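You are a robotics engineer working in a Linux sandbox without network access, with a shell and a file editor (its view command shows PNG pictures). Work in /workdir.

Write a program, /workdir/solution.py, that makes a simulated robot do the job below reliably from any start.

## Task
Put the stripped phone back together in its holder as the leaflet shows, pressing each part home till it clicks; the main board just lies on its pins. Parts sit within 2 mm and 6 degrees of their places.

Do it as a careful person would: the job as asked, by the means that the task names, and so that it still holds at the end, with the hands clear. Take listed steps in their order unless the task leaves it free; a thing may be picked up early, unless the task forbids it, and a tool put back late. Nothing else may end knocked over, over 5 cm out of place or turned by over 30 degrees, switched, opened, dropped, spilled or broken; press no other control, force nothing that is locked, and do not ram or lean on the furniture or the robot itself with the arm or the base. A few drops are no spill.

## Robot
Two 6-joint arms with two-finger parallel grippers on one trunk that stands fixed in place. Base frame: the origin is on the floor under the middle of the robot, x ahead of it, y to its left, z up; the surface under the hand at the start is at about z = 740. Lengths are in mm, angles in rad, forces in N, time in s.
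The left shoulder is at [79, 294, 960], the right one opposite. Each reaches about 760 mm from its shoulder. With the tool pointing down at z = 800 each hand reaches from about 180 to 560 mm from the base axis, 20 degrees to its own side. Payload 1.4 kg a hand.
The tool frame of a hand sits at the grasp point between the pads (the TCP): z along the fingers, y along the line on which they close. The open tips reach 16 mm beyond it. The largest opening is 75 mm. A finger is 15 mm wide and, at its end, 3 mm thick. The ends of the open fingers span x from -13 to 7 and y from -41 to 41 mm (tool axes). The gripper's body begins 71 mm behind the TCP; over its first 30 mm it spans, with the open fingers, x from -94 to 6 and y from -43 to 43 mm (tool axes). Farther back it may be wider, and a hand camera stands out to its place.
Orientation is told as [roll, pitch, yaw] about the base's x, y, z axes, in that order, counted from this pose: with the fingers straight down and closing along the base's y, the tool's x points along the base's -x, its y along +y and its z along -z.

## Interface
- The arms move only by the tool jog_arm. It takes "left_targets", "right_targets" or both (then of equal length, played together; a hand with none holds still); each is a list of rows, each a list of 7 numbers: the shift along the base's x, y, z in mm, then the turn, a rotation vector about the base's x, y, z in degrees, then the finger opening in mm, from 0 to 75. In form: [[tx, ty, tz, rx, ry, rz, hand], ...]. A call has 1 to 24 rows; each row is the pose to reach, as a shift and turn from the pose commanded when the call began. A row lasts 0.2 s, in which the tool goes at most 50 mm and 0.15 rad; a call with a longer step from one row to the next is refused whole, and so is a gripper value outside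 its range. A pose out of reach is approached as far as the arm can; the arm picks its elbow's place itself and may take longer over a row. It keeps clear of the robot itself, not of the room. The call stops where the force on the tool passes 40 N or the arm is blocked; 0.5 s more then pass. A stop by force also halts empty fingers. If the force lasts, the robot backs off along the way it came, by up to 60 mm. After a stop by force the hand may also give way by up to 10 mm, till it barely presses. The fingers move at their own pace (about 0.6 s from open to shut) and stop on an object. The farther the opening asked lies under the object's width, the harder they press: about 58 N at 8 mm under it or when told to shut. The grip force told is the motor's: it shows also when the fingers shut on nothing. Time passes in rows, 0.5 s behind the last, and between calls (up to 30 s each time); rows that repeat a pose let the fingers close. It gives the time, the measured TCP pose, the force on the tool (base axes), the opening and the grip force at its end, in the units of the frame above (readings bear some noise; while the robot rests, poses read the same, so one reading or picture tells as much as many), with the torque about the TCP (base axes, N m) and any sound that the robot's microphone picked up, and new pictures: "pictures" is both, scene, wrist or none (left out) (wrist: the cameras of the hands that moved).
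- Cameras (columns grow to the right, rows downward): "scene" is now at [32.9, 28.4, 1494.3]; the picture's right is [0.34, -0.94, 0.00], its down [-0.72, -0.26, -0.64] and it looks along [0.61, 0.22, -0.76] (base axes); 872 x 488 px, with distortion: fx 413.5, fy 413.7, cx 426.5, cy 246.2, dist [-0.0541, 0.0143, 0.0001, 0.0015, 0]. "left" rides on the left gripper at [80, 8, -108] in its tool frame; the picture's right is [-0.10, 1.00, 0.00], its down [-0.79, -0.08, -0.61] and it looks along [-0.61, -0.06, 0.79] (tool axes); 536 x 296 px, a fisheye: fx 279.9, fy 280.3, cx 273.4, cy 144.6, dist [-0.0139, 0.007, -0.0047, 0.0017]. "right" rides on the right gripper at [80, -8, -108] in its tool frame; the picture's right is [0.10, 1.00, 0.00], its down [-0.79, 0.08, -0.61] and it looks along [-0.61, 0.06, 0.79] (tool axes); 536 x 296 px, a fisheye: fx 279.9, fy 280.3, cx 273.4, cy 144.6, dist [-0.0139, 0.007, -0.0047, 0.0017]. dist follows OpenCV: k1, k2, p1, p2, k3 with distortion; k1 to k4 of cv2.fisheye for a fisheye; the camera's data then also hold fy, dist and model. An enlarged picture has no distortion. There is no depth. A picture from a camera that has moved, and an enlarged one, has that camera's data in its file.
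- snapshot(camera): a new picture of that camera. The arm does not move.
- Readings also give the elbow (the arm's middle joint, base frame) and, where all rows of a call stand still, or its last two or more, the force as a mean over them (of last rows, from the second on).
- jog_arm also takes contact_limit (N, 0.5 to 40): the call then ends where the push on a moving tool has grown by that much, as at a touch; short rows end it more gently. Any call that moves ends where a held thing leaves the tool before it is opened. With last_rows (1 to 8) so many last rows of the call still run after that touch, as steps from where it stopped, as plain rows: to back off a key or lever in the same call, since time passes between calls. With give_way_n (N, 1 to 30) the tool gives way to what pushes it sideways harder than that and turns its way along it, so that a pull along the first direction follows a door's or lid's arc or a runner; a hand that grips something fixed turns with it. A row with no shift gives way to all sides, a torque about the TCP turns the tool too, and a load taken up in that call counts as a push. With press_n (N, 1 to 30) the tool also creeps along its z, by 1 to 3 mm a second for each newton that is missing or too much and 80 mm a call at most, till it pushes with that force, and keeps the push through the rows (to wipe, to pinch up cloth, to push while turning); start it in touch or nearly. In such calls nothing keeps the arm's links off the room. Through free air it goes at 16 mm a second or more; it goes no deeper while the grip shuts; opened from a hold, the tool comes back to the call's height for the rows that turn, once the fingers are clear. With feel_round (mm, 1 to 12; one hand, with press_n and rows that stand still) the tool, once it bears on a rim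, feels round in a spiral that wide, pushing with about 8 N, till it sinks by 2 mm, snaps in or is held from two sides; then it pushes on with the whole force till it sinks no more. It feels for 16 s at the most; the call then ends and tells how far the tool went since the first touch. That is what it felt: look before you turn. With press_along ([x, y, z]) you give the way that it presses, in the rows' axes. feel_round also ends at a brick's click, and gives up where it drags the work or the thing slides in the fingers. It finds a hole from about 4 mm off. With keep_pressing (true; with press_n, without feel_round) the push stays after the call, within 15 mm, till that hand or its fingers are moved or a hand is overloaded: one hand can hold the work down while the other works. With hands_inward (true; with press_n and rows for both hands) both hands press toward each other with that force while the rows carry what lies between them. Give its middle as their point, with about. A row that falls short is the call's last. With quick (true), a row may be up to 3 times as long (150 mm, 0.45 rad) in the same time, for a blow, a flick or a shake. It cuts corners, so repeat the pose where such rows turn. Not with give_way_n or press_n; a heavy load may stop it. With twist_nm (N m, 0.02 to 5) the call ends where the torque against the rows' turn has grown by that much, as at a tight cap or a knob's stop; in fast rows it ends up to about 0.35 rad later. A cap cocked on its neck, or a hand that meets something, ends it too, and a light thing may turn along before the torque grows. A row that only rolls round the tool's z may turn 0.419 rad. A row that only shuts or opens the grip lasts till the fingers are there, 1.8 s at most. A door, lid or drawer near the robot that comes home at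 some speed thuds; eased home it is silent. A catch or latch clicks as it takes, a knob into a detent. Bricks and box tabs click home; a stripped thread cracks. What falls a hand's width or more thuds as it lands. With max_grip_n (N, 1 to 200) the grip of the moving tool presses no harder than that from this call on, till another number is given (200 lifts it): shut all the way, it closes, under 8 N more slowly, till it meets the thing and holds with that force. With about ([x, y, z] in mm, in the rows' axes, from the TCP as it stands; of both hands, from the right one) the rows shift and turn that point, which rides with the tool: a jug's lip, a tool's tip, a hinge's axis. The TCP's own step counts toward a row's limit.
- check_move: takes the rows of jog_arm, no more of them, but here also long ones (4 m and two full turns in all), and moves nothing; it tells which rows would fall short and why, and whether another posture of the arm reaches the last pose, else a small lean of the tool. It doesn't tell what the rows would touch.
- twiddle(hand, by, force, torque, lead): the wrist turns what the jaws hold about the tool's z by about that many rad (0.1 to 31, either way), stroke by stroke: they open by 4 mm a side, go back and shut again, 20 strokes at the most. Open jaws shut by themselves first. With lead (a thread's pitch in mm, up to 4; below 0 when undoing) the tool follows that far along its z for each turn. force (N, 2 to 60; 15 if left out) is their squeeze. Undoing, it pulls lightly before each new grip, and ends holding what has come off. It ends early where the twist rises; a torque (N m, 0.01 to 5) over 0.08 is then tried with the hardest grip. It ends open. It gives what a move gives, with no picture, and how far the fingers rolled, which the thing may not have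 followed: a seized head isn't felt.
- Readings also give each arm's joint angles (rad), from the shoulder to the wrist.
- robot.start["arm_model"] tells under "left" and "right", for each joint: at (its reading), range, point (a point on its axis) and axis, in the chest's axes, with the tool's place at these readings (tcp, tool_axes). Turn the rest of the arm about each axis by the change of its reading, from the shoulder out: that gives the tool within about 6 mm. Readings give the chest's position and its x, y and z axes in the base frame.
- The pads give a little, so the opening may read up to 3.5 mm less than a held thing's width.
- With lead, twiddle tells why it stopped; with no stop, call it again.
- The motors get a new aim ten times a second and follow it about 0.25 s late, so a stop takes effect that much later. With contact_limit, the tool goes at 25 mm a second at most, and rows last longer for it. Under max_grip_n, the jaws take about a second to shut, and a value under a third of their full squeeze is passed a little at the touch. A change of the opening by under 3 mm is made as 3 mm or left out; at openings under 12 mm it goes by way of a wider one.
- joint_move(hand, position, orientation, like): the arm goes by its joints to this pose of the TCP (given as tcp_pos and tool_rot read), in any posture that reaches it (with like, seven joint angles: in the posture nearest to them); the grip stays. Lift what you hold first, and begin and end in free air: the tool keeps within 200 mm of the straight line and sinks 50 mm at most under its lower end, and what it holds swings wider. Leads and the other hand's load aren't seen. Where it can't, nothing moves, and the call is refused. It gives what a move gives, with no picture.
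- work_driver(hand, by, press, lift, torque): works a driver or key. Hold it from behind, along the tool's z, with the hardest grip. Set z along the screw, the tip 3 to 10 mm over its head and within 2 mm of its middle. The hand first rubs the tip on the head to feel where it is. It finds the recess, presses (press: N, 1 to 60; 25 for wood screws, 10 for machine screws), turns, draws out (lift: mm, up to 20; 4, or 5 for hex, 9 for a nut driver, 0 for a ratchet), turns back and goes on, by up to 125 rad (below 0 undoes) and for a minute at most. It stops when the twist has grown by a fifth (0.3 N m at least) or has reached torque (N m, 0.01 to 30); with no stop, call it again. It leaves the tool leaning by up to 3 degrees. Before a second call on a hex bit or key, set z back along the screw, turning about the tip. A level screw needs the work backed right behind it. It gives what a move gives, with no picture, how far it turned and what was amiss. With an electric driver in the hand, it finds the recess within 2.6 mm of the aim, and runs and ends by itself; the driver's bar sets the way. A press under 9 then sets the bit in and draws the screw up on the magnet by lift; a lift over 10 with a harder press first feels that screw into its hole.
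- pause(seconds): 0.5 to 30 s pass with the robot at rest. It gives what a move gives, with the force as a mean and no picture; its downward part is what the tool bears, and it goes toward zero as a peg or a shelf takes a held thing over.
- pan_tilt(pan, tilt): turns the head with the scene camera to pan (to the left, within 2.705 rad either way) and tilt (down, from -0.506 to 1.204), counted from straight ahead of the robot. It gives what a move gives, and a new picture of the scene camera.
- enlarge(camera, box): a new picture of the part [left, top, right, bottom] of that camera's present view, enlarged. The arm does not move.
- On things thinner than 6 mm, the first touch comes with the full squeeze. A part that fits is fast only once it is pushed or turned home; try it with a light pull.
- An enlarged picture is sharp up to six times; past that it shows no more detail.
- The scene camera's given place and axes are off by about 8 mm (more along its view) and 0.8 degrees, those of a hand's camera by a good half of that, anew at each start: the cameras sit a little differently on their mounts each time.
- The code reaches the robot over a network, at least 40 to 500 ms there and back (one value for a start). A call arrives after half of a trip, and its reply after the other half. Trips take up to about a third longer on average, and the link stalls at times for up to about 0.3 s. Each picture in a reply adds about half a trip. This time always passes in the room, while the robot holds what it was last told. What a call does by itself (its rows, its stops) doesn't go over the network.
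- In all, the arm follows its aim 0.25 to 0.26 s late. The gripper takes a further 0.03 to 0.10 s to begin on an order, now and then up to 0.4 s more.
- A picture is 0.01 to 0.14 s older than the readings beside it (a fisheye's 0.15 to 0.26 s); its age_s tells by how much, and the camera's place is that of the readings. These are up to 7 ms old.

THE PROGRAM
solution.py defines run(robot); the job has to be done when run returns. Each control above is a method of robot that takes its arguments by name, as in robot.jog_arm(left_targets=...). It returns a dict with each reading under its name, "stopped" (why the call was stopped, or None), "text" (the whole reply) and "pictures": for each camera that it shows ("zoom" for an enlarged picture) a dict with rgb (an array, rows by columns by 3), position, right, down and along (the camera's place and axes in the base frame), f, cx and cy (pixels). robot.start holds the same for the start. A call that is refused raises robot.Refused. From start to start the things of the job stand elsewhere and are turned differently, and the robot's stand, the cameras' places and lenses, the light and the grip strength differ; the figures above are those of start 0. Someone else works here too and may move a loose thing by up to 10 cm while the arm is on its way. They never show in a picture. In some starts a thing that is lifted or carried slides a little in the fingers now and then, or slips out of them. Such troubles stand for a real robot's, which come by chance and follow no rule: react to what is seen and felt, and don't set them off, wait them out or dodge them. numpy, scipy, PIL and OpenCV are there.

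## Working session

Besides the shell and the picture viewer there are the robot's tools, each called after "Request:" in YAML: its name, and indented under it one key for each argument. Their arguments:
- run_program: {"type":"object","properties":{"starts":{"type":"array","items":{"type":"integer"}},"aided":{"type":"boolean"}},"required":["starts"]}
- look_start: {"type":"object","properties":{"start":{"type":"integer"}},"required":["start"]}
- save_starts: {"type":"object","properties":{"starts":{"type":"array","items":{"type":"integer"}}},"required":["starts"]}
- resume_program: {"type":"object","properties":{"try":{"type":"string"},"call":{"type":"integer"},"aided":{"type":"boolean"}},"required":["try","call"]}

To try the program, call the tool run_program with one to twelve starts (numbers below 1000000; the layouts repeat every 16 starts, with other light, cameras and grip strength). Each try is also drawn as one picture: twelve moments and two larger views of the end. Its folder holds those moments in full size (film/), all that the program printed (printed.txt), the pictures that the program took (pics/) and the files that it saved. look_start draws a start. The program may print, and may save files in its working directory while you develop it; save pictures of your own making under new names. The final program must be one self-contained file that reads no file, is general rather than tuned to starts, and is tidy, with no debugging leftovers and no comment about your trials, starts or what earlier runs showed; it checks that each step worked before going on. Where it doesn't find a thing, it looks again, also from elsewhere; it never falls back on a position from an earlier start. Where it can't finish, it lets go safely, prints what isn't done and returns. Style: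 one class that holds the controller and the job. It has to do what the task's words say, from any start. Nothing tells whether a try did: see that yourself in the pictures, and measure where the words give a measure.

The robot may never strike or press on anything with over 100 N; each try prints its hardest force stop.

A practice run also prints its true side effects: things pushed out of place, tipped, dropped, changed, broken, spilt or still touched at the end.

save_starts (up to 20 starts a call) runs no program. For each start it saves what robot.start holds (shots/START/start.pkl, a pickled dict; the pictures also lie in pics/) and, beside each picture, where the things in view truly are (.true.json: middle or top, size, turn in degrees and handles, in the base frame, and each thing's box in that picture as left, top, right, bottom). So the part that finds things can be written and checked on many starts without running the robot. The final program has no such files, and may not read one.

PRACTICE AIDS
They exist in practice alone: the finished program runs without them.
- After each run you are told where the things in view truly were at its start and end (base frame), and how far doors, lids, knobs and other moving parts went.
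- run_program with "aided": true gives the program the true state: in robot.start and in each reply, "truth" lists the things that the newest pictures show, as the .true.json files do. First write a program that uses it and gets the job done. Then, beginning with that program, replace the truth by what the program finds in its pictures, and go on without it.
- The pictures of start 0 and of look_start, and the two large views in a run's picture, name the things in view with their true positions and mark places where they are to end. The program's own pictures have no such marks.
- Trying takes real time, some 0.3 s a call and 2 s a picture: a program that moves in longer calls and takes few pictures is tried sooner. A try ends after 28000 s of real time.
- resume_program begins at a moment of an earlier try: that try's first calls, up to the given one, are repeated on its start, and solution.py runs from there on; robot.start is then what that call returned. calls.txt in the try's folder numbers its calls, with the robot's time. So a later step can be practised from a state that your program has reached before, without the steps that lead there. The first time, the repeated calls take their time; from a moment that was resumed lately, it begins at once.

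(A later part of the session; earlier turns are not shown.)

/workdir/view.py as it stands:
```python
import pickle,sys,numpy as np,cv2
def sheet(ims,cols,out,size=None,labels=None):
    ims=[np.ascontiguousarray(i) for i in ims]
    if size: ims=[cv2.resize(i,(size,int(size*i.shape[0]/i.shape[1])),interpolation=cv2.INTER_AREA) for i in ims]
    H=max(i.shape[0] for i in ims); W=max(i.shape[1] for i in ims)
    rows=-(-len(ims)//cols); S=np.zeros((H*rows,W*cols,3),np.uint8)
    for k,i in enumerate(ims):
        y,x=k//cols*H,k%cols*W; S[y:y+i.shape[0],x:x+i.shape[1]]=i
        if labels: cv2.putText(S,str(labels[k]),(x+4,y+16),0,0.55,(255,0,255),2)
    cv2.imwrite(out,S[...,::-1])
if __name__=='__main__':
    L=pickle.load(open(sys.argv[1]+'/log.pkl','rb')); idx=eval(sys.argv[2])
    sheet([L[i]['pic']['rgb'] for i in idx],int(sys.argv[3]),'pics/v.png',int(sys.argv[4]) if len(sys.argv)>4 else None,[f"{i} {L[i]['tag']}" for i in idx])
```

```bash
cd /workdir && head -c 28000 runs/021_start1/printed.txt
```

```text
[0 0s] -- step earpiece
[4 6s]     fit#0 H 0.86 369 [0.7 -5.3 6.5 0.6 -0.2 -0.2] sd [0.05 0.61 0.89]
[4 6s] -- step earpiece
[10 29s]     fit#1 H 0.91 661 [-0.4 -1.4 7.0 0.8 -2.8 -0.3] sd [0.02 0.02 0.07]
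[13 36s]     fit#2 H 0.83 554 [2.6 0.5 2.5 0.7 -0.6 0.3] sd [0.05 0.09 0.1 ]
[16 40s]     fit#3 H 0.81 633 [-0.1 0.5 0.8 0.2 -0.1 0.0] sd [0.02 0.06 0.05]
[16 40s] CALIBRATED [522.7  -20.9  772.53  -1.57] [3, 11, 10, 27, 34, -41] [0.7 -0.3 -0.2 0.1 -0.2 0.1]
[16 40s] -- step earpiece
[24 58s]     fit#4 H 0.99 685 [-0.4 1.0 -0.5 -4.6 -1.1 -0.5] sd [0.02 0.02 0.08]
[27 65s]     fit#5 H 0.90 552 [-0.2 0.9 1.0 0.1 0.1 0.2] sd [0.04 0.08 0.09]
[30 70s]     fit#6 H 0.88 589 [-0.6 0.1 0.2 0.2 0.1 0.1] sd [0.02 0.07 0.07]
[30 70s] CALIBRATED [533.99  -5.46 777.16  -1.53] [41, -5, 0, -59, 4, -14] [0.3 0.1 0.1 -0.2 -0.0 -0.0]
[30 70s] -- step earpiece
[30 70s] PLAN earpiece right 0 34 0.89 from [104.6 69.7 -22.5 0.0 0.0 15.0] to [13.0 53.5 0.0 0.0 0.0 0.0] cpu 1.13
[33 76s]     fit#7 earpiece 0.95 185 [0.9 1.1 -0.6 -0.1 -0.0 -3.2] sd [0.03 0.21 0.11]
[34 78s]   lined 1 [-1.3 3.8 13.6 2.1 -0.1 1.4]
[40 86s]   lined 6 [1.1 -0.7 0.9 0.5 1.4 0.5]
[43 91s]   gripped [(19.2, 6.6), (19.2, 17.9)] [1.4 -0.6 1.0 0.5 1.5 0.4]
[43 91s] -- step earpiece
[46 95s]     fit#8 H 0.87 285 [0.4 1.6 0.5 0.1 0.0 -0.1] sd [0.04 0.14 0.11]
[46 95s]     fit#9 earpiece 0.55 151 [-0.1 0.9 0.4 0.3 0.6 -0.2] sd [0.06 0.37 0.17]
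[46 95s]     fit#10 earpiece 0.55 152 [-0.1 1.2 0.3 0.4 0.5 -0.2] sd [0.07 0.45 0.2 ]
[46 95s]   seen [-7.6 -2.4 11.6 0.6 1.3 0.7] (true [581.0, -30.0, 792.0] -89.00 1 [788.0, 795.0])
[49 100s]   lined 3 [-1.5 1.1 5.6 1.8 -0.2 -1.0]
[51 101s]     fit#11 H 0.86 293 [-0.8 -0.6 0.0 0.1 0.0 0.1] sd [0.03 0.12 0.09]
[51 101s]     fit#12 earpiece 0.68 148 [0.0 -0.1 -0.0 0.1 0.0 -0.1] sd [0.05 0.3  0.14]
[51 101s]     fit#13 earpiece 0.68 148 [0.0 -0.1 -0.0 0.1 -0.0 -0.2] sd [0.06 0.35 0.16]
[51 101s]   seen [-1.0 1.2 7.9 1.7 -0.2 -1.2] (true [584.0, -37.0, 788.0] -91.00 2 [785.0, 791.0])
[51 101s]   lined 0 [-1.0 1.2 5.4 1.7 -0.2 -1.2]
[52 106s]   down [0.4 0.4 0.1 1.4 -0.8 -1.1] [-8.8, -5.2, 6.1]
[54 107s]     fit#14 H 0.89 292 [0.3 0.3 0.3 -0.1 0.0 0.0] sd [0.03 0.13 0.09]
[54 107s]     fit#15 earpiece 1.00 118 [0.0 -0.1 0.1 -0.1 -0.2 -0.1] sd [0.06 0.37 0.16]
[54 107s]   seen [-0.2 0.5 1.2 1.4 -1.0 -1.3] (true [584.0, -38.0, 781.0] -91.00 1 [778.0, 785.0])
[58 112s]     fit#16 H 0.85 310 [-0.3 -0.0 0.0 0.0 0.0 0.1] sd [0.03 0.12 0.1 ]
[58 112s]     fit#17 earpiece 0.96 141 [0.4 -0.5 0.5 0.0 0.0 0.7] sd [0.03 0.28 0.13]
[58 112s]   INSPECTED [0.2 -0.0 1.5 0.0 0.0 -0.6] (0.23 1.47) (true [584.0, -38.0, 781.0] -90.00 0 [778.0, 784.0])
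[58 112s] -- step earpiece
[60 116s]   lined 1 [-0.6 1.8 8.3 2.7 -0.7 -2.2]
[61 119s]   down [1.8 0.2 -0.3 2.0 -1.5 -1.8] [-5.9, -2.1, 6.7]
[62 121s] HEARD snap
[62 121s]   force [-11.09, -5.86, 19.52] [0, 126, 69, 35, -48, 15]
[64 125s] -- step camera
[64 125s] PLAN camera left 0 34 0.89 from [-104.6 64.6 -22.5 0.0 0.0 -15.0] to [-15.0 51.0 0.0 0.0 0.0 0.0] cpu 1.08
[70 141s]     fit#18 camera 0.87 158 [-1.6 0.7 -1.9 -0.2 0.1 -2.9] sd [0.02 0.28 0.15]
[71 143s]   lined 1 [0.5 4.6 16.2 1.6 -0.2 1.1]
[74 146s]   lined 3 [0.1 -0.1 0.2 0.2 -0.3 0.2]
[77 152s]   gripped [(17.2, 8.5), (16.8, 19.2)] [0.4 0.2 0.3 0.2 -0.3 0.2]
[77 152s] -- step camera
[80 156s]     fit#19 H 0.77 305 [-0.6 0.7 0.7 0.1 0.2 0.2] sd [0.04 0.11 0.09]
[80 156s]     fit#20 camera 0.88 129 [0.1 0.0 0.2 -0.4 -0.1 -0.1] sd [0.04 0.35 0.15]
[80 156s]   seen [5.2 3.2 16.5 0.6 -1.2 -0.9] (true [584.0, -15.0, 798.0] -91.00 1 [794.0, 802.0])
[84 162s]   lined 4 [1.3 0.9 3.4 -0.1 0.3 -1.1]
[86 163s]     fit#21 H 0.87 299 [0.4 -0.6 -0.2 0.0 -0.0 -0.0] sd [0.03 0.11 0.08]
[86 163s]     fit#22 camera 0.95 126 [-0.0 -0.3 0.4 0.2 0.1 -0.2] sd [0.04 0.29 0.12]
[86 163s]   seen [0.9 1.1 6.5 0.1 0.4 -1.3] (true [582.0, -11.0, 787.0] -91.00 1 [783.0, 791.0])
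[90 169s]   lined 4 [1.1 1.3 4.5 0.2 0.0 0.4]
[91 172s]   down [-0.6 1.1 -1.0 -0.3 0.6 0.3] [-1.5, 0.0, 8.2]
[93 174s]     fit#23 H 0.84 284 [-0.1 0.6 0.1 -0.0 -0.0 -0.0] sd [0.04 0.12 0.08]
[93 174s]     fit#24 camera 0.81 104 [-0.1 -0.1 0.2 0.9 0.6 -0.1] sd [0.05 0.36 0.16]
[93 174s]   seen [-0.1 0.5 1.4 0.7 1.1 0.2] (true [581.0, -10.0, 782.0] -89.00 2 [778.0, 786.0])
[98 181s]     fit#25 H 0.81 318 [0.6 -0.2 0.4 0.0 0.2 0.1] sd [0.03 0.1  0.09]
[98 181s]     fit#26 camera 0.97 129 [0.0 0.5 -0.0 0.1 -0.3 -0.0] sd [0.03 0.29 0.15]
[98 181s]   INSPECTED [-0.1 1.0 1.0 0.1 -0.3 0.2] (1.01 1.04) (true [581.0, -10.0, 782.0] -90.00 0 [778.0, 786.0])
[98 181s] -- step camera
[102 188s]   lined 3 [0.7 1.0 4.6 -0.1 1.8 -4.6]
[103 191s]   down [0.4 0.6 -0.6 -0.3 2.1 -4.8] [-8.2, 5.9, 5.8]
[104 193s] HEARD snap
[104 193s]   force [-5.13, 2.54, 17.12] [-2, 130, 52, 78, -32, 2]
[106 197s] -- step charging port
[106 197s] PLAN charging port right 90 14 0.37 from [107.7 10.1 -22.5 0.0 0.0 -67.5] to [0.0 -52.0 0.0 0.0 0.0 0.0] cpu 0.68
[111 211s]     fit#27 charging port 0.90 163 [0.3 0.0 -0.9 -0.2 -0.1 -2.5] sd [0.22 0.04 0.24]
[112 214s]   lined 1 [0.5 4.5 17.1 1.9 0.3 0.2]
[117 220s]   lined 5 [-1.0 -0.2 0.9 1.9 -0.5 0.2]
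[120 226s]   gripped [(14.4, 7.3), (14.0, 18.6)] [-0.5 -0.3 0.8 1.9 -0.6 0.1]
[120 226s] -- step charging port
[123 231s]     fit#28 H 0.76 462 [0.2 -1.9 1.0 0.1 0.0 0.3] sd [0.13 0.03 0.16]
[123 231s]     fit#29 charging port 0.98 94 [0.9 -0.0 0.3 -0.2 -0.4 -0.2] sd [0.25 0.06 0.22]
[123 231s]   seen [1.1 6.2 13.4 0.9 -0.1 -1.1] (true [484.0, -27.0, 794.0] -91.00 1 [791.0, 797.0])
[125 235s]   lined 2 [-0.9 2.2 5.9 -0.5 0.6 -1.6]
[127 236s]     fit#30 H 0.82 495 [0.7 0.5 -0.2 0.0 0.0 -0.0] sd [0.11 0.02 0.14]
[127 236s]     fit#31 charging port 0.94 93 [0.4 0.1 0.2 0.2 -1.0 -0.1] sd [0.25 0.06 0.21]
[127 236s]   seen [-1.1 1.6 8.8 -0.3 -0.4 -1.6] (true [480.0, -24.0, 789.0] -91.00 1 [786.0, 792.0])
[128 238s]   lined 1 [-1.0 1.9 5.8 -0.3 -0.4 -1.2]
[129 241s]   down [0.4 -0.8 -0.1 -1.1 -1.0 -1.2] [-0.8, -1.4, 7.8]
[131 242s]     fit#32 H 0.83 432 [-0.6 -0.6 0.2 -0.1 0.2 0.0] sd [0.12 0.03 0.15]
[131 242s]     fit#33 charging port 0.91 70 [0.2 0.0 0.3 0.4 0.3 -0.0] sd [0.3  0.06 0.24]
[131 242s]   seen [0.0 0.1 1.1 -0.6 -0.8 -1.1] (true [478.0, -25.0, 781.0] -91.00 0 [778.0, 784.0])
[135 248s]     fit#34 H 0.77 500 [-0.3 0.1 0.1 0.1 -0.2 0.0] sd [0.12 0.02 0.17]
[135 248s]     fit#35 charging port 0.92 128 [-0.1 0.0 0.2 -0.6 -0.1 0.2] sd [0.26 0.05 0.23]
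[135 248s]   INSPECTED [-0.1 0.1 1.2 -0.6 -0.1 -0.9] (0.20 1.34) (true [478.0, -25.0, 781.0] -91.00 0 [778.0, 784.0])
[135 248s] -- step charging port
[137 253s]   lined 1 [-1.3 1.9 8.4 -0.3 3.8 -1.1]
[138 256s]   down [0.4 -0.8 -0.7 -1.2 3.2 -1.2] [-3.5, -2.9, 6.0]
[139 258s] HEARD snap
[139 258s]   force [-6.14, -3.78, 17.69] [-1, 116, 45, -14, 7, -5]
[141 261s] -- step motor
[141 261s] PLAN motor left 270 10 0.26 from [-104.4 -55.8 -22.5 0.0 0.0 -0.0] to [-17.5 -52.0 0.0 0.0 0.0 0.0] cpu 0.77
[145 273s]     fit#36 motor 0.99 107 [-0.1 -0.1 -3.1 -0.1 -0.6 -0.1] sd [0.37 0.05 0.47]
[146 275s]   lined 1 [-3.8 1.1 11.5 0.2 0.9 0.1]
[147 277s]   lined 1 [-0.9 0.8 -0.2 0.6 1.1 -0.1]
[150 282s]   gripped [(11.2, 6.5), (10.8, 22.4)] [-1.1 0.7 -0.1 0.6 1.1 -0.1]
[150 282s] -- step motor
[153 287s]     fit#37 H 0.74 386 [0.3 -0.4 0.2 -0.3 -0.4 0.0] sd [0.15 0.02 0.22]
[153 287s]     fit#38 motor 1.00 82 [0.3 -0.3 0.2 -1.4 0.6 -0.0] sd [0.19 0.04 0.18]
[153 287s]   seen [4.1 5.3 15.6 0.1 -0.6 -0.1] (true [484.0, -9.0, 797.0] -90.00 1 [794.0, 800.0])
[156 292s]   lined 3 [1.8 2.4 7.9 -0.8 -0.1 3.0]
[158 293s]     fit#39 H 0.73 300 [-0.3 0.2 0.1 0.0 -0.1 -0.1] sd [0.15 0.02 0.19]
[158 293s]     fit#40 motor 0.95 84 [0.3 -0.1 -0.4 0.1 -0.0 -0.0] sd [0.22 0.04 0.21]
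[158 293s]   seen [2.7 2.3 10.3 -0.8 0.0 3.0] (true [481.0, -7.0, 792.0] -87.00 1 [789.0, 796.0])
[162 299s]   lined 4 [1.3 1.9 5.5 -1.0 0.2 3.7]
[163 302s]   down [-0.3 -0.6 -0.8 -2.0 0.9 3.6] [-4.5, 3.6, 5.9]
[165 303s]     fit#41 H 0.80 231 [-0.5 0.1 0.2 0.2 0.2 -0.1] sd [0.17 0.03 0.26]
[165 303s]     fit#42 motor 1.00 77 [0.4 -0.0 -0.2 0.1 -1.5 0.0] sd [0.21 0.04 0.21]
[165 303s]   seen [0.8 -0.4 0.8 -1.9 -0.8 3.8] (true [478.0, -5.0, 784.0] -86.00 2 [780.0, 787.0])
[169 309s]     fit#43 H 0.71 390 [-0.1 0.7 0.3 -0.3 -0.4 0.1] sd [0.14 0.02 0.22]
[169 309s]     fit#44 motor 0.94 95 [-0.9 0.3 -0.7 0.6 9.0 -0.0] sd [0.3  0.04 0.25]
[169 309s]   INSPECTED [-0.1 -0.2 0.3 0.3 9.0 3.8] (0.21 1.27) (true [478.0, -6.0, 782.0] -87.00 9 [778.0, 786.0])
[169 309s] -- step motor
[172 315s]   lined 2 [0.8 2.4 7.1 0.1 -2.1 1.1]
[173 319s]   down [0.2 0.6 -1.1 -0.6 -1.6 1.1] [-2.4, 2.7, 4.3]
[174 320s]   force [-2.55, 0.76, 15.97] [0, 115, 50, 7, 5, 0]
[175 322s]   force [-1.98, 1.02, 20.89] [-2, 138, 63, 10, 5, -1]
[176 324s]   force [-4.63, 2.99, 23.61] [-1, 153, 77, 9, 5, 0]
[180 329s]     fit#45 H 0.67 440 [-0.7 0.8 0.9 0.2 -0.3 0.2] sd [0.16 0.02 0.24]
[180 329s]     fit#46 motor 0.89 100 [-0.4 -0.1 -0.3 0.3 9.5 0.0] sd [0.28 0.06 0.23]
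[180 329s]   INSPECTED [-0.5 -0.3 0.7 0.0 9.5 3.8] (0.58 1.75) (true [478.0, -6.0, 782.0] -87.00 9 [778.0, 786.0])
[180 329s] -- step motor
[183 334s]   lined 2 [2.0 2.6 9.8 0.2 -1.9 3.1]
[184 338s]   down [-0.3 -0.5 -1.8 -0.9 -1.0 3.2] [-5.5, 3.2, 6.4]
[185 340s] HEARD snap
[185 340s]   force [2.94, -3.03, 19.17] [-1, 114, 53, 0, -1, -1]
[187 343s] -- step loudspeaker
[187 343s] PLAN loudspeaker right 270 -34 -0.30 from [104.6 -49.6 -22.5 0.0 0.0 22.5] to [17.5 -51.0 0.0 0.0 0.0 0.0] cpu 0.08
[191 354s]     fit#47 loudspeaker 1.00 173 [-0.7 -3.0 -0.0 0.0 0.0 2.4] sd [0.04 0.05 0.35]
[192 356s]   lined 1 [-6.3 2.8 14.0 -0.0 2.3 -1.8]
[197 363s]   lined 5 [-0.2 -0.8 0.1 6.2 -0.4 0.6]
[200 369s]   gripped [(16.8, 8.1), (16.4, 19.1)] [-0.2 -1.1 0.2 6.1 -0.4 0.7]
[200 369s] -- step loudspeaker
[203 373s]     fit#48 H 0.91 264 [-0.4 -1.1 -0.0 0.1 0.0 0.1] sd [0.08 0.02 0.32]
[203 373s]     fit#49 loudspeaker 0.97 190 [0.9 0.0 0.1 0.1 0.2 0.1] sd [0.06 0.11 0.29]
[203 373s]   seen [1.8 4.5 14.9 1.3 0.6 -0.1] (true [484.0, -44.0, 795.0] -90.00 1 [791.0, 798.0])
[204 375s]   lined 1 [-0.0 1.8 3.2 0.2 1.3 0.0]
[206 377s]     fit#50 H 0.80 229 [0.1 0.0 0.4 0.1 0.1 -0.1] sd [0.09 0.02 0.31]
[206 377s]     fit#51 loudspeaker 0.85 162 [0.1 0.1 -0.1 0.3 -0.5 0.1] sd [0.17 0.12 0.38]
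[206 377s]   seen [0.0 1.7 5.1 0.4 0.7 0.2] (true [481.0, -42.0, 785.0] -90.00 1 [782.0, 789.0])
[209 381s]   lined 3 [-0.7 2.4 5.9 0.5 1.5 0.4]
[210 385s]   down [-0.4 -1.1 1.4 -0.9 2.5 0.4] [-3.8, -1.5, 6.3]
[212 386s]     fit#52 H 0.71 189 [0.7 -0.2 -0.1 0.1 0.1 -0.1] sd [0.07 0.02 0.35]
[212 386s]     fit#53 loudspeaker 0.92 186 [-0.7 -0.1 0.7 0.7 5.1 0.2] sd [0.09 0.09 0.31]
[212 386s]   seen [-1.1 -0.1 3.1 -0.3 7.7 0.5] (true [479.0, -42.0, 782.0] -90.00 4 [778.0, 786.0])
[215 390s]     fit#54 H 0.70 301 [0.4 0.6 0.0 -0.1 -0.0 -0.2] sd [0.06 0.02 0.24]
[215 390s]     fit#55 loudspeaker 0.89 190 [0.5 0.0 -0.5 -0.2 -3.8 -0.1] sd [0.1  0.11 0.32]
[215 390s]   seen [-2.2 4.8 16.0 1.2 4.4 0.5] (true [484.0, -41.0, 796.0] -89.00 4 [792.0, 799.0])
[221 398s]   lined 6 [-0.7 2.0 5.0 1.2 3.5 1.4]
[222 402s]   down [-1.0 -1.1 1.8 0.1 4.0 1.4] [-4.0, -1.7, 5.0]
[224 403s]     fit#56 H 0.71 188 [-0.8 -0.5 0.3 0.3 0.1 0.2] sd [0.08 0.02 0.38]
[224 403s]     fit#57 loudspeaker 0.87 182 [-0.4 -0.0 0.6 -0.2 3.4 0.2] sd [0.11 0.1  0.32]
[224 403s]   seen [-0.8 -0.2 2.8 -0.3 7.4 1.5] (true [479.0, -42.0, 782.0] -89.00 4 [779.0, 786.0])
[228 408s]     fit#58 H 0.72 401 [1.2 0.6 -0.5 -0.3 0.1 -0.3] sd [0.05 0.02 0.24]
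[228 408s]     fit#59 loudspeaker 0.74 146 [0.8 0.2 -0.1 -0.0 -2.0 -0.7] sd [0.07 0.21 0.57]
[228 408s]   INSPECTED [-0.0 -0.0 0.9 -0.0 -2.0 0.8] (0.13 1.19) (true [479.0, -42.0, 782.0] -89.00 0 [778.0, 785.0])
[228 408s] -- step loudspeaker
[230 413s]   lined 1 [-1.4 5.0 13.8 1.9 -0.8 2.9]
[231 416s]   down [-1.6 -0.1 2.2 0.2 -0.1 2.9] [-2.9, -1.1, 5.2]
[232 418s] HEARD snap
[232 418s]   force [-7.23, -2.55, 17.25] [2, 102, 36, 22, 201, 3]
[234 422s] -- step main board
[234 422s] PLAN main board left 0 30 0.79 from [-178.5 -66.5 -22.5 0.0 -0.0 7.5] to [0.0 28.0 2.4 0.0 0.0 0.0] cpu 0.96
[238 433s]     fit#60 main board 0.83 195 [-2.7 0.5 1.8 0.1 0.3 2.5] sd [0.02 0.16 0.1 ]
[239 435s]   lined 1 [2.8 3.5 7.7 1.0 -0.9 -1.6]
[240 436s]   lined 1 [1.4 -0.3 0.5 0.1 -0.5 -0.9]
[243 442s]   gripped [(47.6, 6.3), (47.2, 17.4)] [1.5 -0.6 -0.0 0.0 -0.5 -0.9]
[243 442s] -- step main board
[246 447s]     fit#61 H 0.86 467 [1.4 0.7 1.0 0.0 -0.0 0.1] sd [0.02 0.08 0.06]
[246 447s]     fit#62 main board 0.47 129 [0.0 0.6 0.4 -0.9 -1.1 0.1] sd [0.04 0.24 0.12]
[246 447s]     fit#63 main board 0.50 147 [0.1 1.3 1.8 8.4 -2.3 -0.2] sd [0.04 0.2  0.14]
[246 447s]   seen [0.9 3.1 18.3 -0.0 -2.1 -0.3] (true [561.0, -26.0, 800.0] -90.00 3 [796.0, 803.0])
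[251 454s]   lined 5 [1.9 3.1 9.4 1.4 -1.1 -0.2]
[253 456s]     fit#64 H 0.84 402 [-0.5 0.4 0.3 0.0 -0.0 -0.0] sd [0.02 0.1  0.06]
[253 456s]     fit#65 main board 0.45 128 [0.0 0.1 -0.2 -0.3 -0.0 0.1] sd [0.03 0.23 0.11]
[253 456s]     fit#66 main board 0.48 150 [0.1 1.4 1.4 11.2 -1.0 0.4] sd [0.05 0.23 0.18]
With the main board: it is not clear how it sits in the fingers.
[253 456s] -- step main board
[255 462s]   lined 1 [0.7 0.7 2.3 0.3 0.5 0.3]
[256 464s]   down [0.2 -0.6 -2.1 -0.0 0.9 0.2] [-6.6, 2.7, 8.9]
[258 468s] -- step main board
[258 468s] PLAN main board left 0 30 0.79 from [-179.9 -66.9 -22.4 0.0 0.0 10.2] to [0.0 28.0 2.4 0.0 0.0 0.0] cpu 1.05
[261 473s]     fit#67 main board 0.84 196 [0.5 1.1 -0.1 -0.5 0.2 0.2] sd [0.02 0.16 0.1 ]
[261 473s]   lined 0 [6.0 6.0 16.0 2.5 -1.6 -0.3]
[269 484s]   lined 8 [1.2 0.1 0.8 -0.7 -2.2 -0.8]
[272 490s]   gripped [(47.6, 6.8), (47.2, 18.6)] [1.6 -0.2 0.9 -0.7 -2.2 -0.8]
[272 490s] -- step main board
[275 496s]     fit#68 H 0.86 463 [1.6 0.4 1.0 0.1 -0.1 0.0] sd [0.02 0.08 0.06]
[275 496s]     fit#69 main board 0.54 133 [-0.0 -0.5 -0.0 -0.7 2.4 -0.4] sd [0.03 0.19 0.11]
[275 496s]     fit#70 main board 0.57 156 [0.1 0.7 1.3 10.1 1.5 -0.6] sd [0.06 0.23 0.18]
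[275 496s]   seen [-1.3 3.3 19.8 0.1 1.7 -0.5] (true [561.0, -23.0, 801.0] -90.00 1 [799.0, 804.0])
[281 504s]   lined 6 [1.8 1.1 4.4 -0.7 0.3 0.1]
[283 506s]     fit#71 H 0.79 397 [-0.8 0.3 0.0 -0.0 0.1 0.0] sd [0.02 0.1  0.07]
[283 506s]     fit#72 main board 0.74 124 [0.0 0.0 -0.0 -0.3 -0.4 0.1] sd [0.03 0.17 0.09]
[283 506s]     fit#73 main board 0.73 124 [0.0 -0.1 0.0 -0.2 -0.3 -0.1] sd [0.03 0.18 0.1 ]
[283 506s]   seen [2.5 0.8 8.6 -1.0 -0.1 0.2] (true [559.0, -27.0, 790.0] -90.00 1 [788.0, 792.0])
[290 516s]   lined 7 [1.2 1.4 6.5 -0.8 0.2 0.6]
[291 519s]   down [-1.0 0.3 -0.6 -1.2 1.1 0.6] [-7.3, 4.1, 6.1]
[293 520s]     fit#74 H 0.75 373 [-1.7 -0.2 -1.5 -0.1 0.0 0.1] sd [0.03 0.1  0.07]
[293 520s]     fit#75 main board 0.57 126 [0.0 -0.0 0.0 -0.0 0.4 0.0] sd [0.04 0.23 0.12]
[293 520s]     fit#76 main board 0.55 146 [-0.0 0.3 0.8 5.1 0.6 1.1] sd [0.04 0.28 0.17]
[293 520s]   seen [0.3 1.0 4.2 -0.9 1.5 0.6] (true [559.0, -25.0, 786.0] -89.00 1 [783.0, 788.0])
[297 525s]     fit#77 H 0.88 441 [1.5 0.2 1.3 0.2 -0.1 -0.1] sd [0.02 0.09 0.06]
[297 525s]     fit#78 main board 0.55 133 [-0.0 -0.1 0.1 0.9 0.2 0.0] sd [0.03 0.21 0.11]
[297 525s]     fit#79 main board 0.56 133 [-0.0 -0.2 0.1 0.5 0.1 0.0] sd [0.03 0.23 0.12]
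[297 525s]   seen [1.7 2.7 16.6 0.9 1.1 0.6] (true [561.0, -26.0, 798.0] -89.00 1 [796.0, 800.0])
[308 541s]   lined 11 [1.3 1.6 5.0 -0.9 -0.0 0.7]
[309 544s]   down [0.1 -0.0 0.2 -1.5 0.6 0.6] [-11.4, 7.7, 5.8]
[311 545s]     fit#80 H 0.68 412 [0.6 0.4 -0.1 0.1 -0.0 -0.0] sd [0.02 0.1  0.07]
[311 545s]     fit#81 main board 0.59 118 [-0.0 -0.1 0.0 0.3 0.1 0.1] sd [0.03 0.22 0.11]
[311 545s]     fit#82 main board 0.60 120 [-0.0 -0.4 0.2 0.5 0.3 0.2] sd [0.04 0.22 0.12]
[311 545s]   seen [0.1 0.2 2.6 -1.0 0.6 0.8] (true [559.0, -25.0, 784.0] -89.00 1 [782.0, 786.0])
[313 550s] STOPPED stopped in row 3 (left hand): the held thing left the tool; the commanded pose is now the measured one [52.0, 4.4]
With the main board: the left arm was stopped.
[313 550s] -- step main board
[317 558s]   lined 3 [0.1 0.8 4.1 -0.8 -3.8 6.5]
[318 561s]   down [-0.9 0.0 -0.1 -1.1 -3.5 6.4] [-10.8, 9.2, 5.5]
[323 568s]     fit#83 H 0.85 446 [0.2 -0.8 0.8 0.1 0.0 -0.0] sd [0.02 0.09 0.06]
[323 568s]     fit#84 main board 0.66 130 [-0.0 0.6 -1.2 0.2 0.5 -0.7] sd [0.03 0.21 0.12]
[323 568s]     fit#85 main board 0.65 131 [-0.0 0.7 -1.2 0.3 0.5 -0.7] sd [0.03 0.21 0.13]
[323 568s]   INSPECTED [0.1 0.9 -0.2 0.3 0.6 0.1] (0.93 0.53) (true [559.0, -25.0, 781.0] -90.00 0 [779.0, 783.0])
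[323 568s] -- step main board
[323 568s] -- step shield
[323 568s] PLAN shield left 0 30 0.81 from [-104.4 6.0 -22.5 0.0 -0.0 30.0] to [0.0 28.0 4.0 0.0 0.0 0.0] cpu 1.20
[326 574s]     fit#86 shield 0.95 163 [-2.7 1.1 -0.3 -0.0 0.0 1.9] sd [0.02 0.16 0.1 ]
[327 576s]   lined 1 [6.8 1.9 20.7 2.3 -1.4 -1.0]
[331 582s]   lined 4 [-0.5 0.4 -0.0 0.6 -0.3 0.4]
[334 588s]   gripped [(29.6, 6.2), (29.2, 18.4)] [-1.0 1.1 -0.2 0.5 -0.4 0.5]
[334 588s] -- step shield
[337 592s]     fit#87 H 0.79 395 [0.2 -0.2 0.3 0.1 0.0 -0.1] sd [0.03 0.08 0.06]
[337 592s]     fit#88 shield 0.79 96 [-0.1 -0.7 0.4 0.4 1.6 -0.0] sd [0.08 0.28 0.14]
[337 592s]     fit#89 shield 0.81 97 [-0.1 -1.1 0.6 0.4 1.5 -0.2] sd [0.05 0.3  0.16]
[337 592s]   seen [0.9 4.6 19.9 1.9 0.5 0.6] (true [562.0, -26.0, 803.0] -90.00 2 [801.0, 806.0])
[338 594s]   lined 1 [0.5 1.5 6.9 0.9 0.6 1.2]
[340 596s]     fit#90 H 0.80 347 [-0.2 0.4 0.5 -0.0 -0.0 0.1] sd [0.03 0.09 0.06]
[340 596s]     fit#91 shield 0.90 96 [-0.1 -1.0 0.5 -0.8 -0.0 -0.1] sd [0.08 0.24 0.12]
[340 596s]   seen [0.4 0.4 8.4 0.0 0.5 1.2] (true [559.0, -25.0, 791.0] -89.00 1 [789.0, 794.0])
[344 601s]   lined 4 [0.8 0.7 4.1 0.1 0.5 0.1]
[345 605s]   down [1.0 0.3 -1.1 -0.4 1.0 -0.1] [-1.6, 1.8, 6.4]
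[347 606s]     fit#92 H 0.79 322 [-0.2 0.2 -0.5 -0.0 0.0 0.1] sd [0.03 0.1  0.06]
[347 606s]     fit#93 shield 0.96 79 [-0.1 0.0 -0.0 -0.1 -0.0 0.1] sd [0.07 0.25 0.13]
[347 606s]   seen [0.6 0.5 1.5 -0.4 0.9 -0.0] (true [559.0, -26.0, 784.0] -90.00 1 [782.0, 786.0])
[352 613s]     fit#94 H 0.68 443 [-0.4 0.5 0.8 0.0 0.0 0.1] sd [0.02 0.08 0.07]
[352 613s]     fit#95 shield 0.77 102 [-1.2 -0.7 0.9 3.6 -1.0 -9.9] sd [0.04 0.23 0.19]
[352 613s]   INSPECTED [-0.6 -0.1 1.9 3.6 -1.0 -9.9] (2.86 2.69) (true [559.0, -24.0, 785.0] -99.00 0 [783.0, 787.0])
[352 613s] -- step shield
[352 613s] PLAN shield left 0 30 0.81 from [-0.6 27.9 5.9 3.6 -1.0 -9.9] to [0.0 28.0 4.0 0.0 0.0 0.0] cpu 1.20
[355 619s]     fit#96 shield 0.50 132 [-1.2 0.6 0.9 1.7 -1.9 2.3] sd [0.03 0.23 0.14]
[356 619s]     fit#97 shield 0.86 74 [0.2 0.3 0.4 -0.2 0.4 1.2] sd [0.05 0.38 0.19]
[357 621s]   lined 1 [1.5 2.3 8.1 4.7 -0.1 -0.5]
[360 625s]   lined 3 [1.0 -0.1 0.0 4.3 1.1 -0.2]
[363 631s]   gripped [(29.6, 6.5), (29.2, 18.2)] [2.0 -1.2 0.5 4.2 1.3 -0.3]
[363 631s] -- step shield
[366 634s]     fit#98 H 0.75 393 [0.3 -0.3 0.5 0.1 -0.0 -0.1] sd [0.03 0.09 0.06]
[366 634s]     fit#99 shield 0.65 94 [0.2 0.2 0.4 -0.0 0.1 -0.0] sd [0.09 0.52 0.23]
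[366 634s]     fit#100 shield 0.49 98 [0.2 2.7 -0.7 0.5 0.2 -0.6] sd [0.07 0.46 0.19]
[366 634s]   seen [-0.5 4.9 18.4 1.0 -0.7 -0.3] (true [563.0, -24.0, 801.0] -91.00 2 [799.0, 804.0])
[372 643s]   lined 6 [0.7 0.7 6.3 -0.2 -1.3 0.5]
[374 644s]     fit#101 H 0.79 329 [0.4 -0.4 0.2 -0.0 0.1 -0.0] sd [0.03 0.1  0.06]
[374 644s]     fit#102 shield 0.83 90 [-0.3 -0.2 1.5 10.9 1.5 -0.5] sd [0.08 0.33 0.22]
[374 644s]   seen [0.0 0.6 9.5 10.7 0.2 0.1] (true [559.0, -25.0, 791.0] -91.00 2 [789.0, 794.0])
[404 684s]   lined 30 [0.6 1.4 6.2 9.5 -1.6 -0.3]
With the shield: the hand does not line up.
[404 684s] -- step shield
With the shield: the place is out of reach.
[404 684s] -- step shield
With the shield: the place is out of reach.
[404 684s] -- step shield
With the shield: the place is out of reach.
[404 684s] -- step shield
With the shield: the place is out of reach.
[404 684s] -- step shield
With the shield: the place is out of reach.
[404 684s] -- step shield
With the shield: the place is out of reach.
[404 684s] -- step shield
With the shield: the place is out of reach.
[404 684s] -- step shield
With the shield: the place is out of reach.
[404 684s] -- step shield
With the shield: the place is out of reach.
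[404 684s] -- step shield
With the shield: the place is out of reach.
[404 684s] -- step shield
With the shield: the place is out of reach.
[404 684s] -- step shield
With the shield: the place is out of reach.
[404 684s] -- step shield
With the shield: the place is out of reach.
[404 684s] -- step shield
With the shield: the place is out of reach.
[404 684s] -- step shield
With the shield: the place is out of reach.
[404 684s] -- step shield
With the shield: the place is out of reach.
[404 684s] -- step shield
With the shield: the place is out of reach.
[404 684s] -- step shield
With the shield: the place is out of reach.
[404 684s] -- step shield
With the shield: the place is out of reach.
[404 684s] -- step shield
With the shield: the place is out of reach.
[404 684s] -- step shield
With the shield: the place is out of reach.
[404 684s] -- step shield
With the shield: the place is out of reach.
[404 684s] -- step shield
With the shield: the place is out of reach.
[404 684s] -- step shield
With the shield: the place is out of reach.
[404 684s] -- step shield
With the shield: the place is out of reach.
[404 684s] -- step shield
With the shield: the place is out of reach.
Given up: the shield does not go home. Not fitted: shield, battery, back cover.
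In standing clear: the place is out of reach.
In standing clear: the place is out of reach.
calls 404 zooms 56 sim 684.1 real 1168 cpu 44
```

```bash
cd /workdir && cat ov.py; ls runs/021_start1; ls runs
```

```text
from vt import *
MODELS={'holder':HOLDER.model,'finger':FINGER,'palm':PALM,**{n:p.model for n,p in PARTS.items()}}
def load(run):
    D=pickle.load(open(run+'/log.pkl','rb')); D['files']=sorted(glob.glob(run+'/pics/*_zoom.png'),key=lambda f:int(f.split('/')[-1].split('_')[0])); D['files']=D['files'][len(D['files'])-sum(k=='enlarge' for k,_,_ in D['log']):]; return D
def parts(D,k):
    f=D['fits'][k]; v=view_of(loadpic(D['files'][f['n']])); return f,v,MODELS[f['name'] or 'holder'],[(MODELS[a],b) for a,b in f['others']]
if __name__=='__main__':
    D=load(sys.argv[1]); ims=[];lab=[]; sc=float(sys.argv[4]) if len(sys.argv)>4 else 1
    for k in eval(sys.argv[2]):
        if isinstance(k,str): ims.append(overlay(view_of(loadpic(D['files'][int(k)])),[],sc)); lab.append('pic '+k); continue
        f,v,m,o=parts(D,k); ims.append(overlay(v,[outline(v,m,f['place'],o)],sc)); lab.append(f"#{k} pic{f['n']} {f['share']:.2f}")
    sheet(ims,int(sys.argv[3]),'pics/v.png',None,lab)
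calls.txt
film
film.png
log.pkl
pics
printed.txt
solution.py
002_start0
003_start14
004_start0
005_start0
006_start0
006_start3
007_start0
007_start3
009_start0
009_start1
009_start2
009_start3
009_start4
010_start0
011_start0
012_start0
013_start0
014_start0
015_start0
016_start0
017_start0
018_start0
019_start0
020_start0
021_start1
```

```bash
cd /workdir && python3 ov.py runs/021_start1 "[62,65,69,72,75,81]" 3 1 && python3 -c "
from PIL import Image; print(Image.open('pics/v.png').size)"; cat vt.py
```

```text
(1608, 1072)
exec(open('p1.py').read()+open('p2.py').read())
import pickle,sys,time,json,glob
from view import sheet
np.set_printoptions(precision=2,suppress=True,linewidth=200)
def loadrun(run):
    L=pickle.load(open(run+'/log.pkl','rb')); F=sorted(glob.glob(run+'/pics/*_zoom.png'),key=lambda f:int(f.split('/')[-1].split('_')[0]))
    for l in L:
        if 'n' in l: l['file']=F[l['n']]
    return [l for l in L if 'n' in l]
def loadpic(f):
    p={k:(np.array(v) if isinstance(v,list) else v) for k,v in json.load(open(f[:-4]+'.json')).items()}; p['rgb']=cv2.imread(f)[...,::-1].copy(); return p
def overlay(v,Ss,scale=1.0,g=0.7):
    a=cv2.resize((255*(v.rgb.clip(0,255)/255.)**g).astype(np.uint8),None,fx=scale,fy=scale,interpolation=cv2.INTER_CUBIC)
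    for S in Ss:
        if not len(S.spots): continue
        un=max(1,.18*np.median(S.scale)); o,f=edge_offsets(v,S,round(3*un)); o/=un
        for u,ok in zip(S.spots,f&(np.abs(o)<1.3)): cv2.circle(a,tuple(np.round(((u+.5)*scale-.5)*16).astype(int)),14,(0,255,0) if ok else (255,0,0),-1,cv2.LINE_AA,4)
    return a
def sd(*v): return np.diag(np.square(v))
def toolT(st,h):
    T=np.eye(4); T[:3,:3]=Rotation.from_euler('xyz',st[h+'_tool_rot']).as_matrix()@np.diag([-1.,1,-1]); T[:3,3]=st[h+'_tcp_pos']; return T
TF=pose(530,-25,776,-np.pi/2)
TR={'main board':(464,155,-80,754),'shield':(535,80,-58,754),'camera':(595,80,-108,754),'earpiece':(600,-130,-78,754),'charging port':(540,-133,-160,754),'loudspeaker':(480,-130,-65,754),'motor':(475,80,-90,754),'battery':(560,-210,-106,754),'back cover':(578,165,-90,746)}
def TP(n): x,y,a,z=TR[n]; return pose(x,y,z,np.radians(a))
```

View /workdir/pics/v.png

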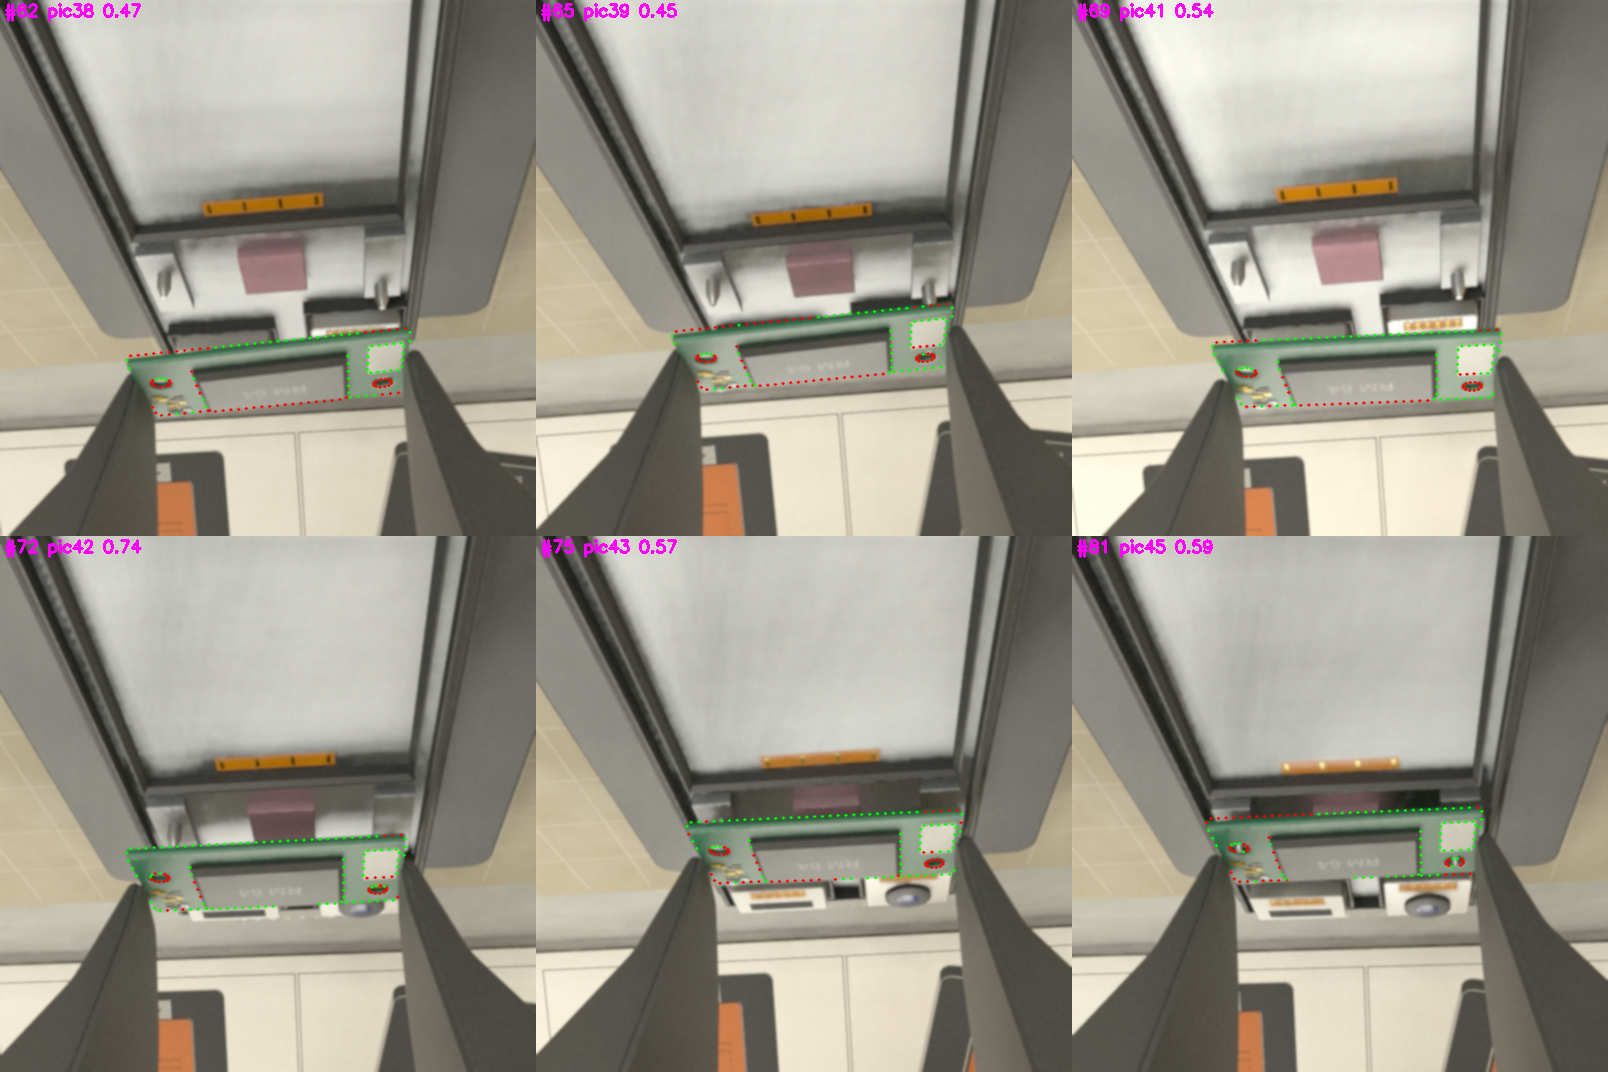

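```bash
cd /workdir && python3 ov.py runs/021_start1 "[86,91,93,95,99,102]" 3 1; sed -n 340,356p runs/021_start1/calls.txt | cut -c1-300
```

```text
340 595.9 s enlarge
341 597.6 s jog_arm
342 598.9 s jog_arm
343 600.1 s jog_arm
344 601.4 s jog_arm
345 604.7 s jog_arm
346 605.8 s jog_arm
347 606.1 s enlarge
348 608.4 s jog_arm
349 610.1 s jog_arm
350 611.8 s jog_arm
351 612.9 s jog_arm
352 613.2 s enlarge
353 617.5 s jog_arm
354 618.6 s jog_arm
355 619.0 s enlarge
356 619.7 s enlarge
```

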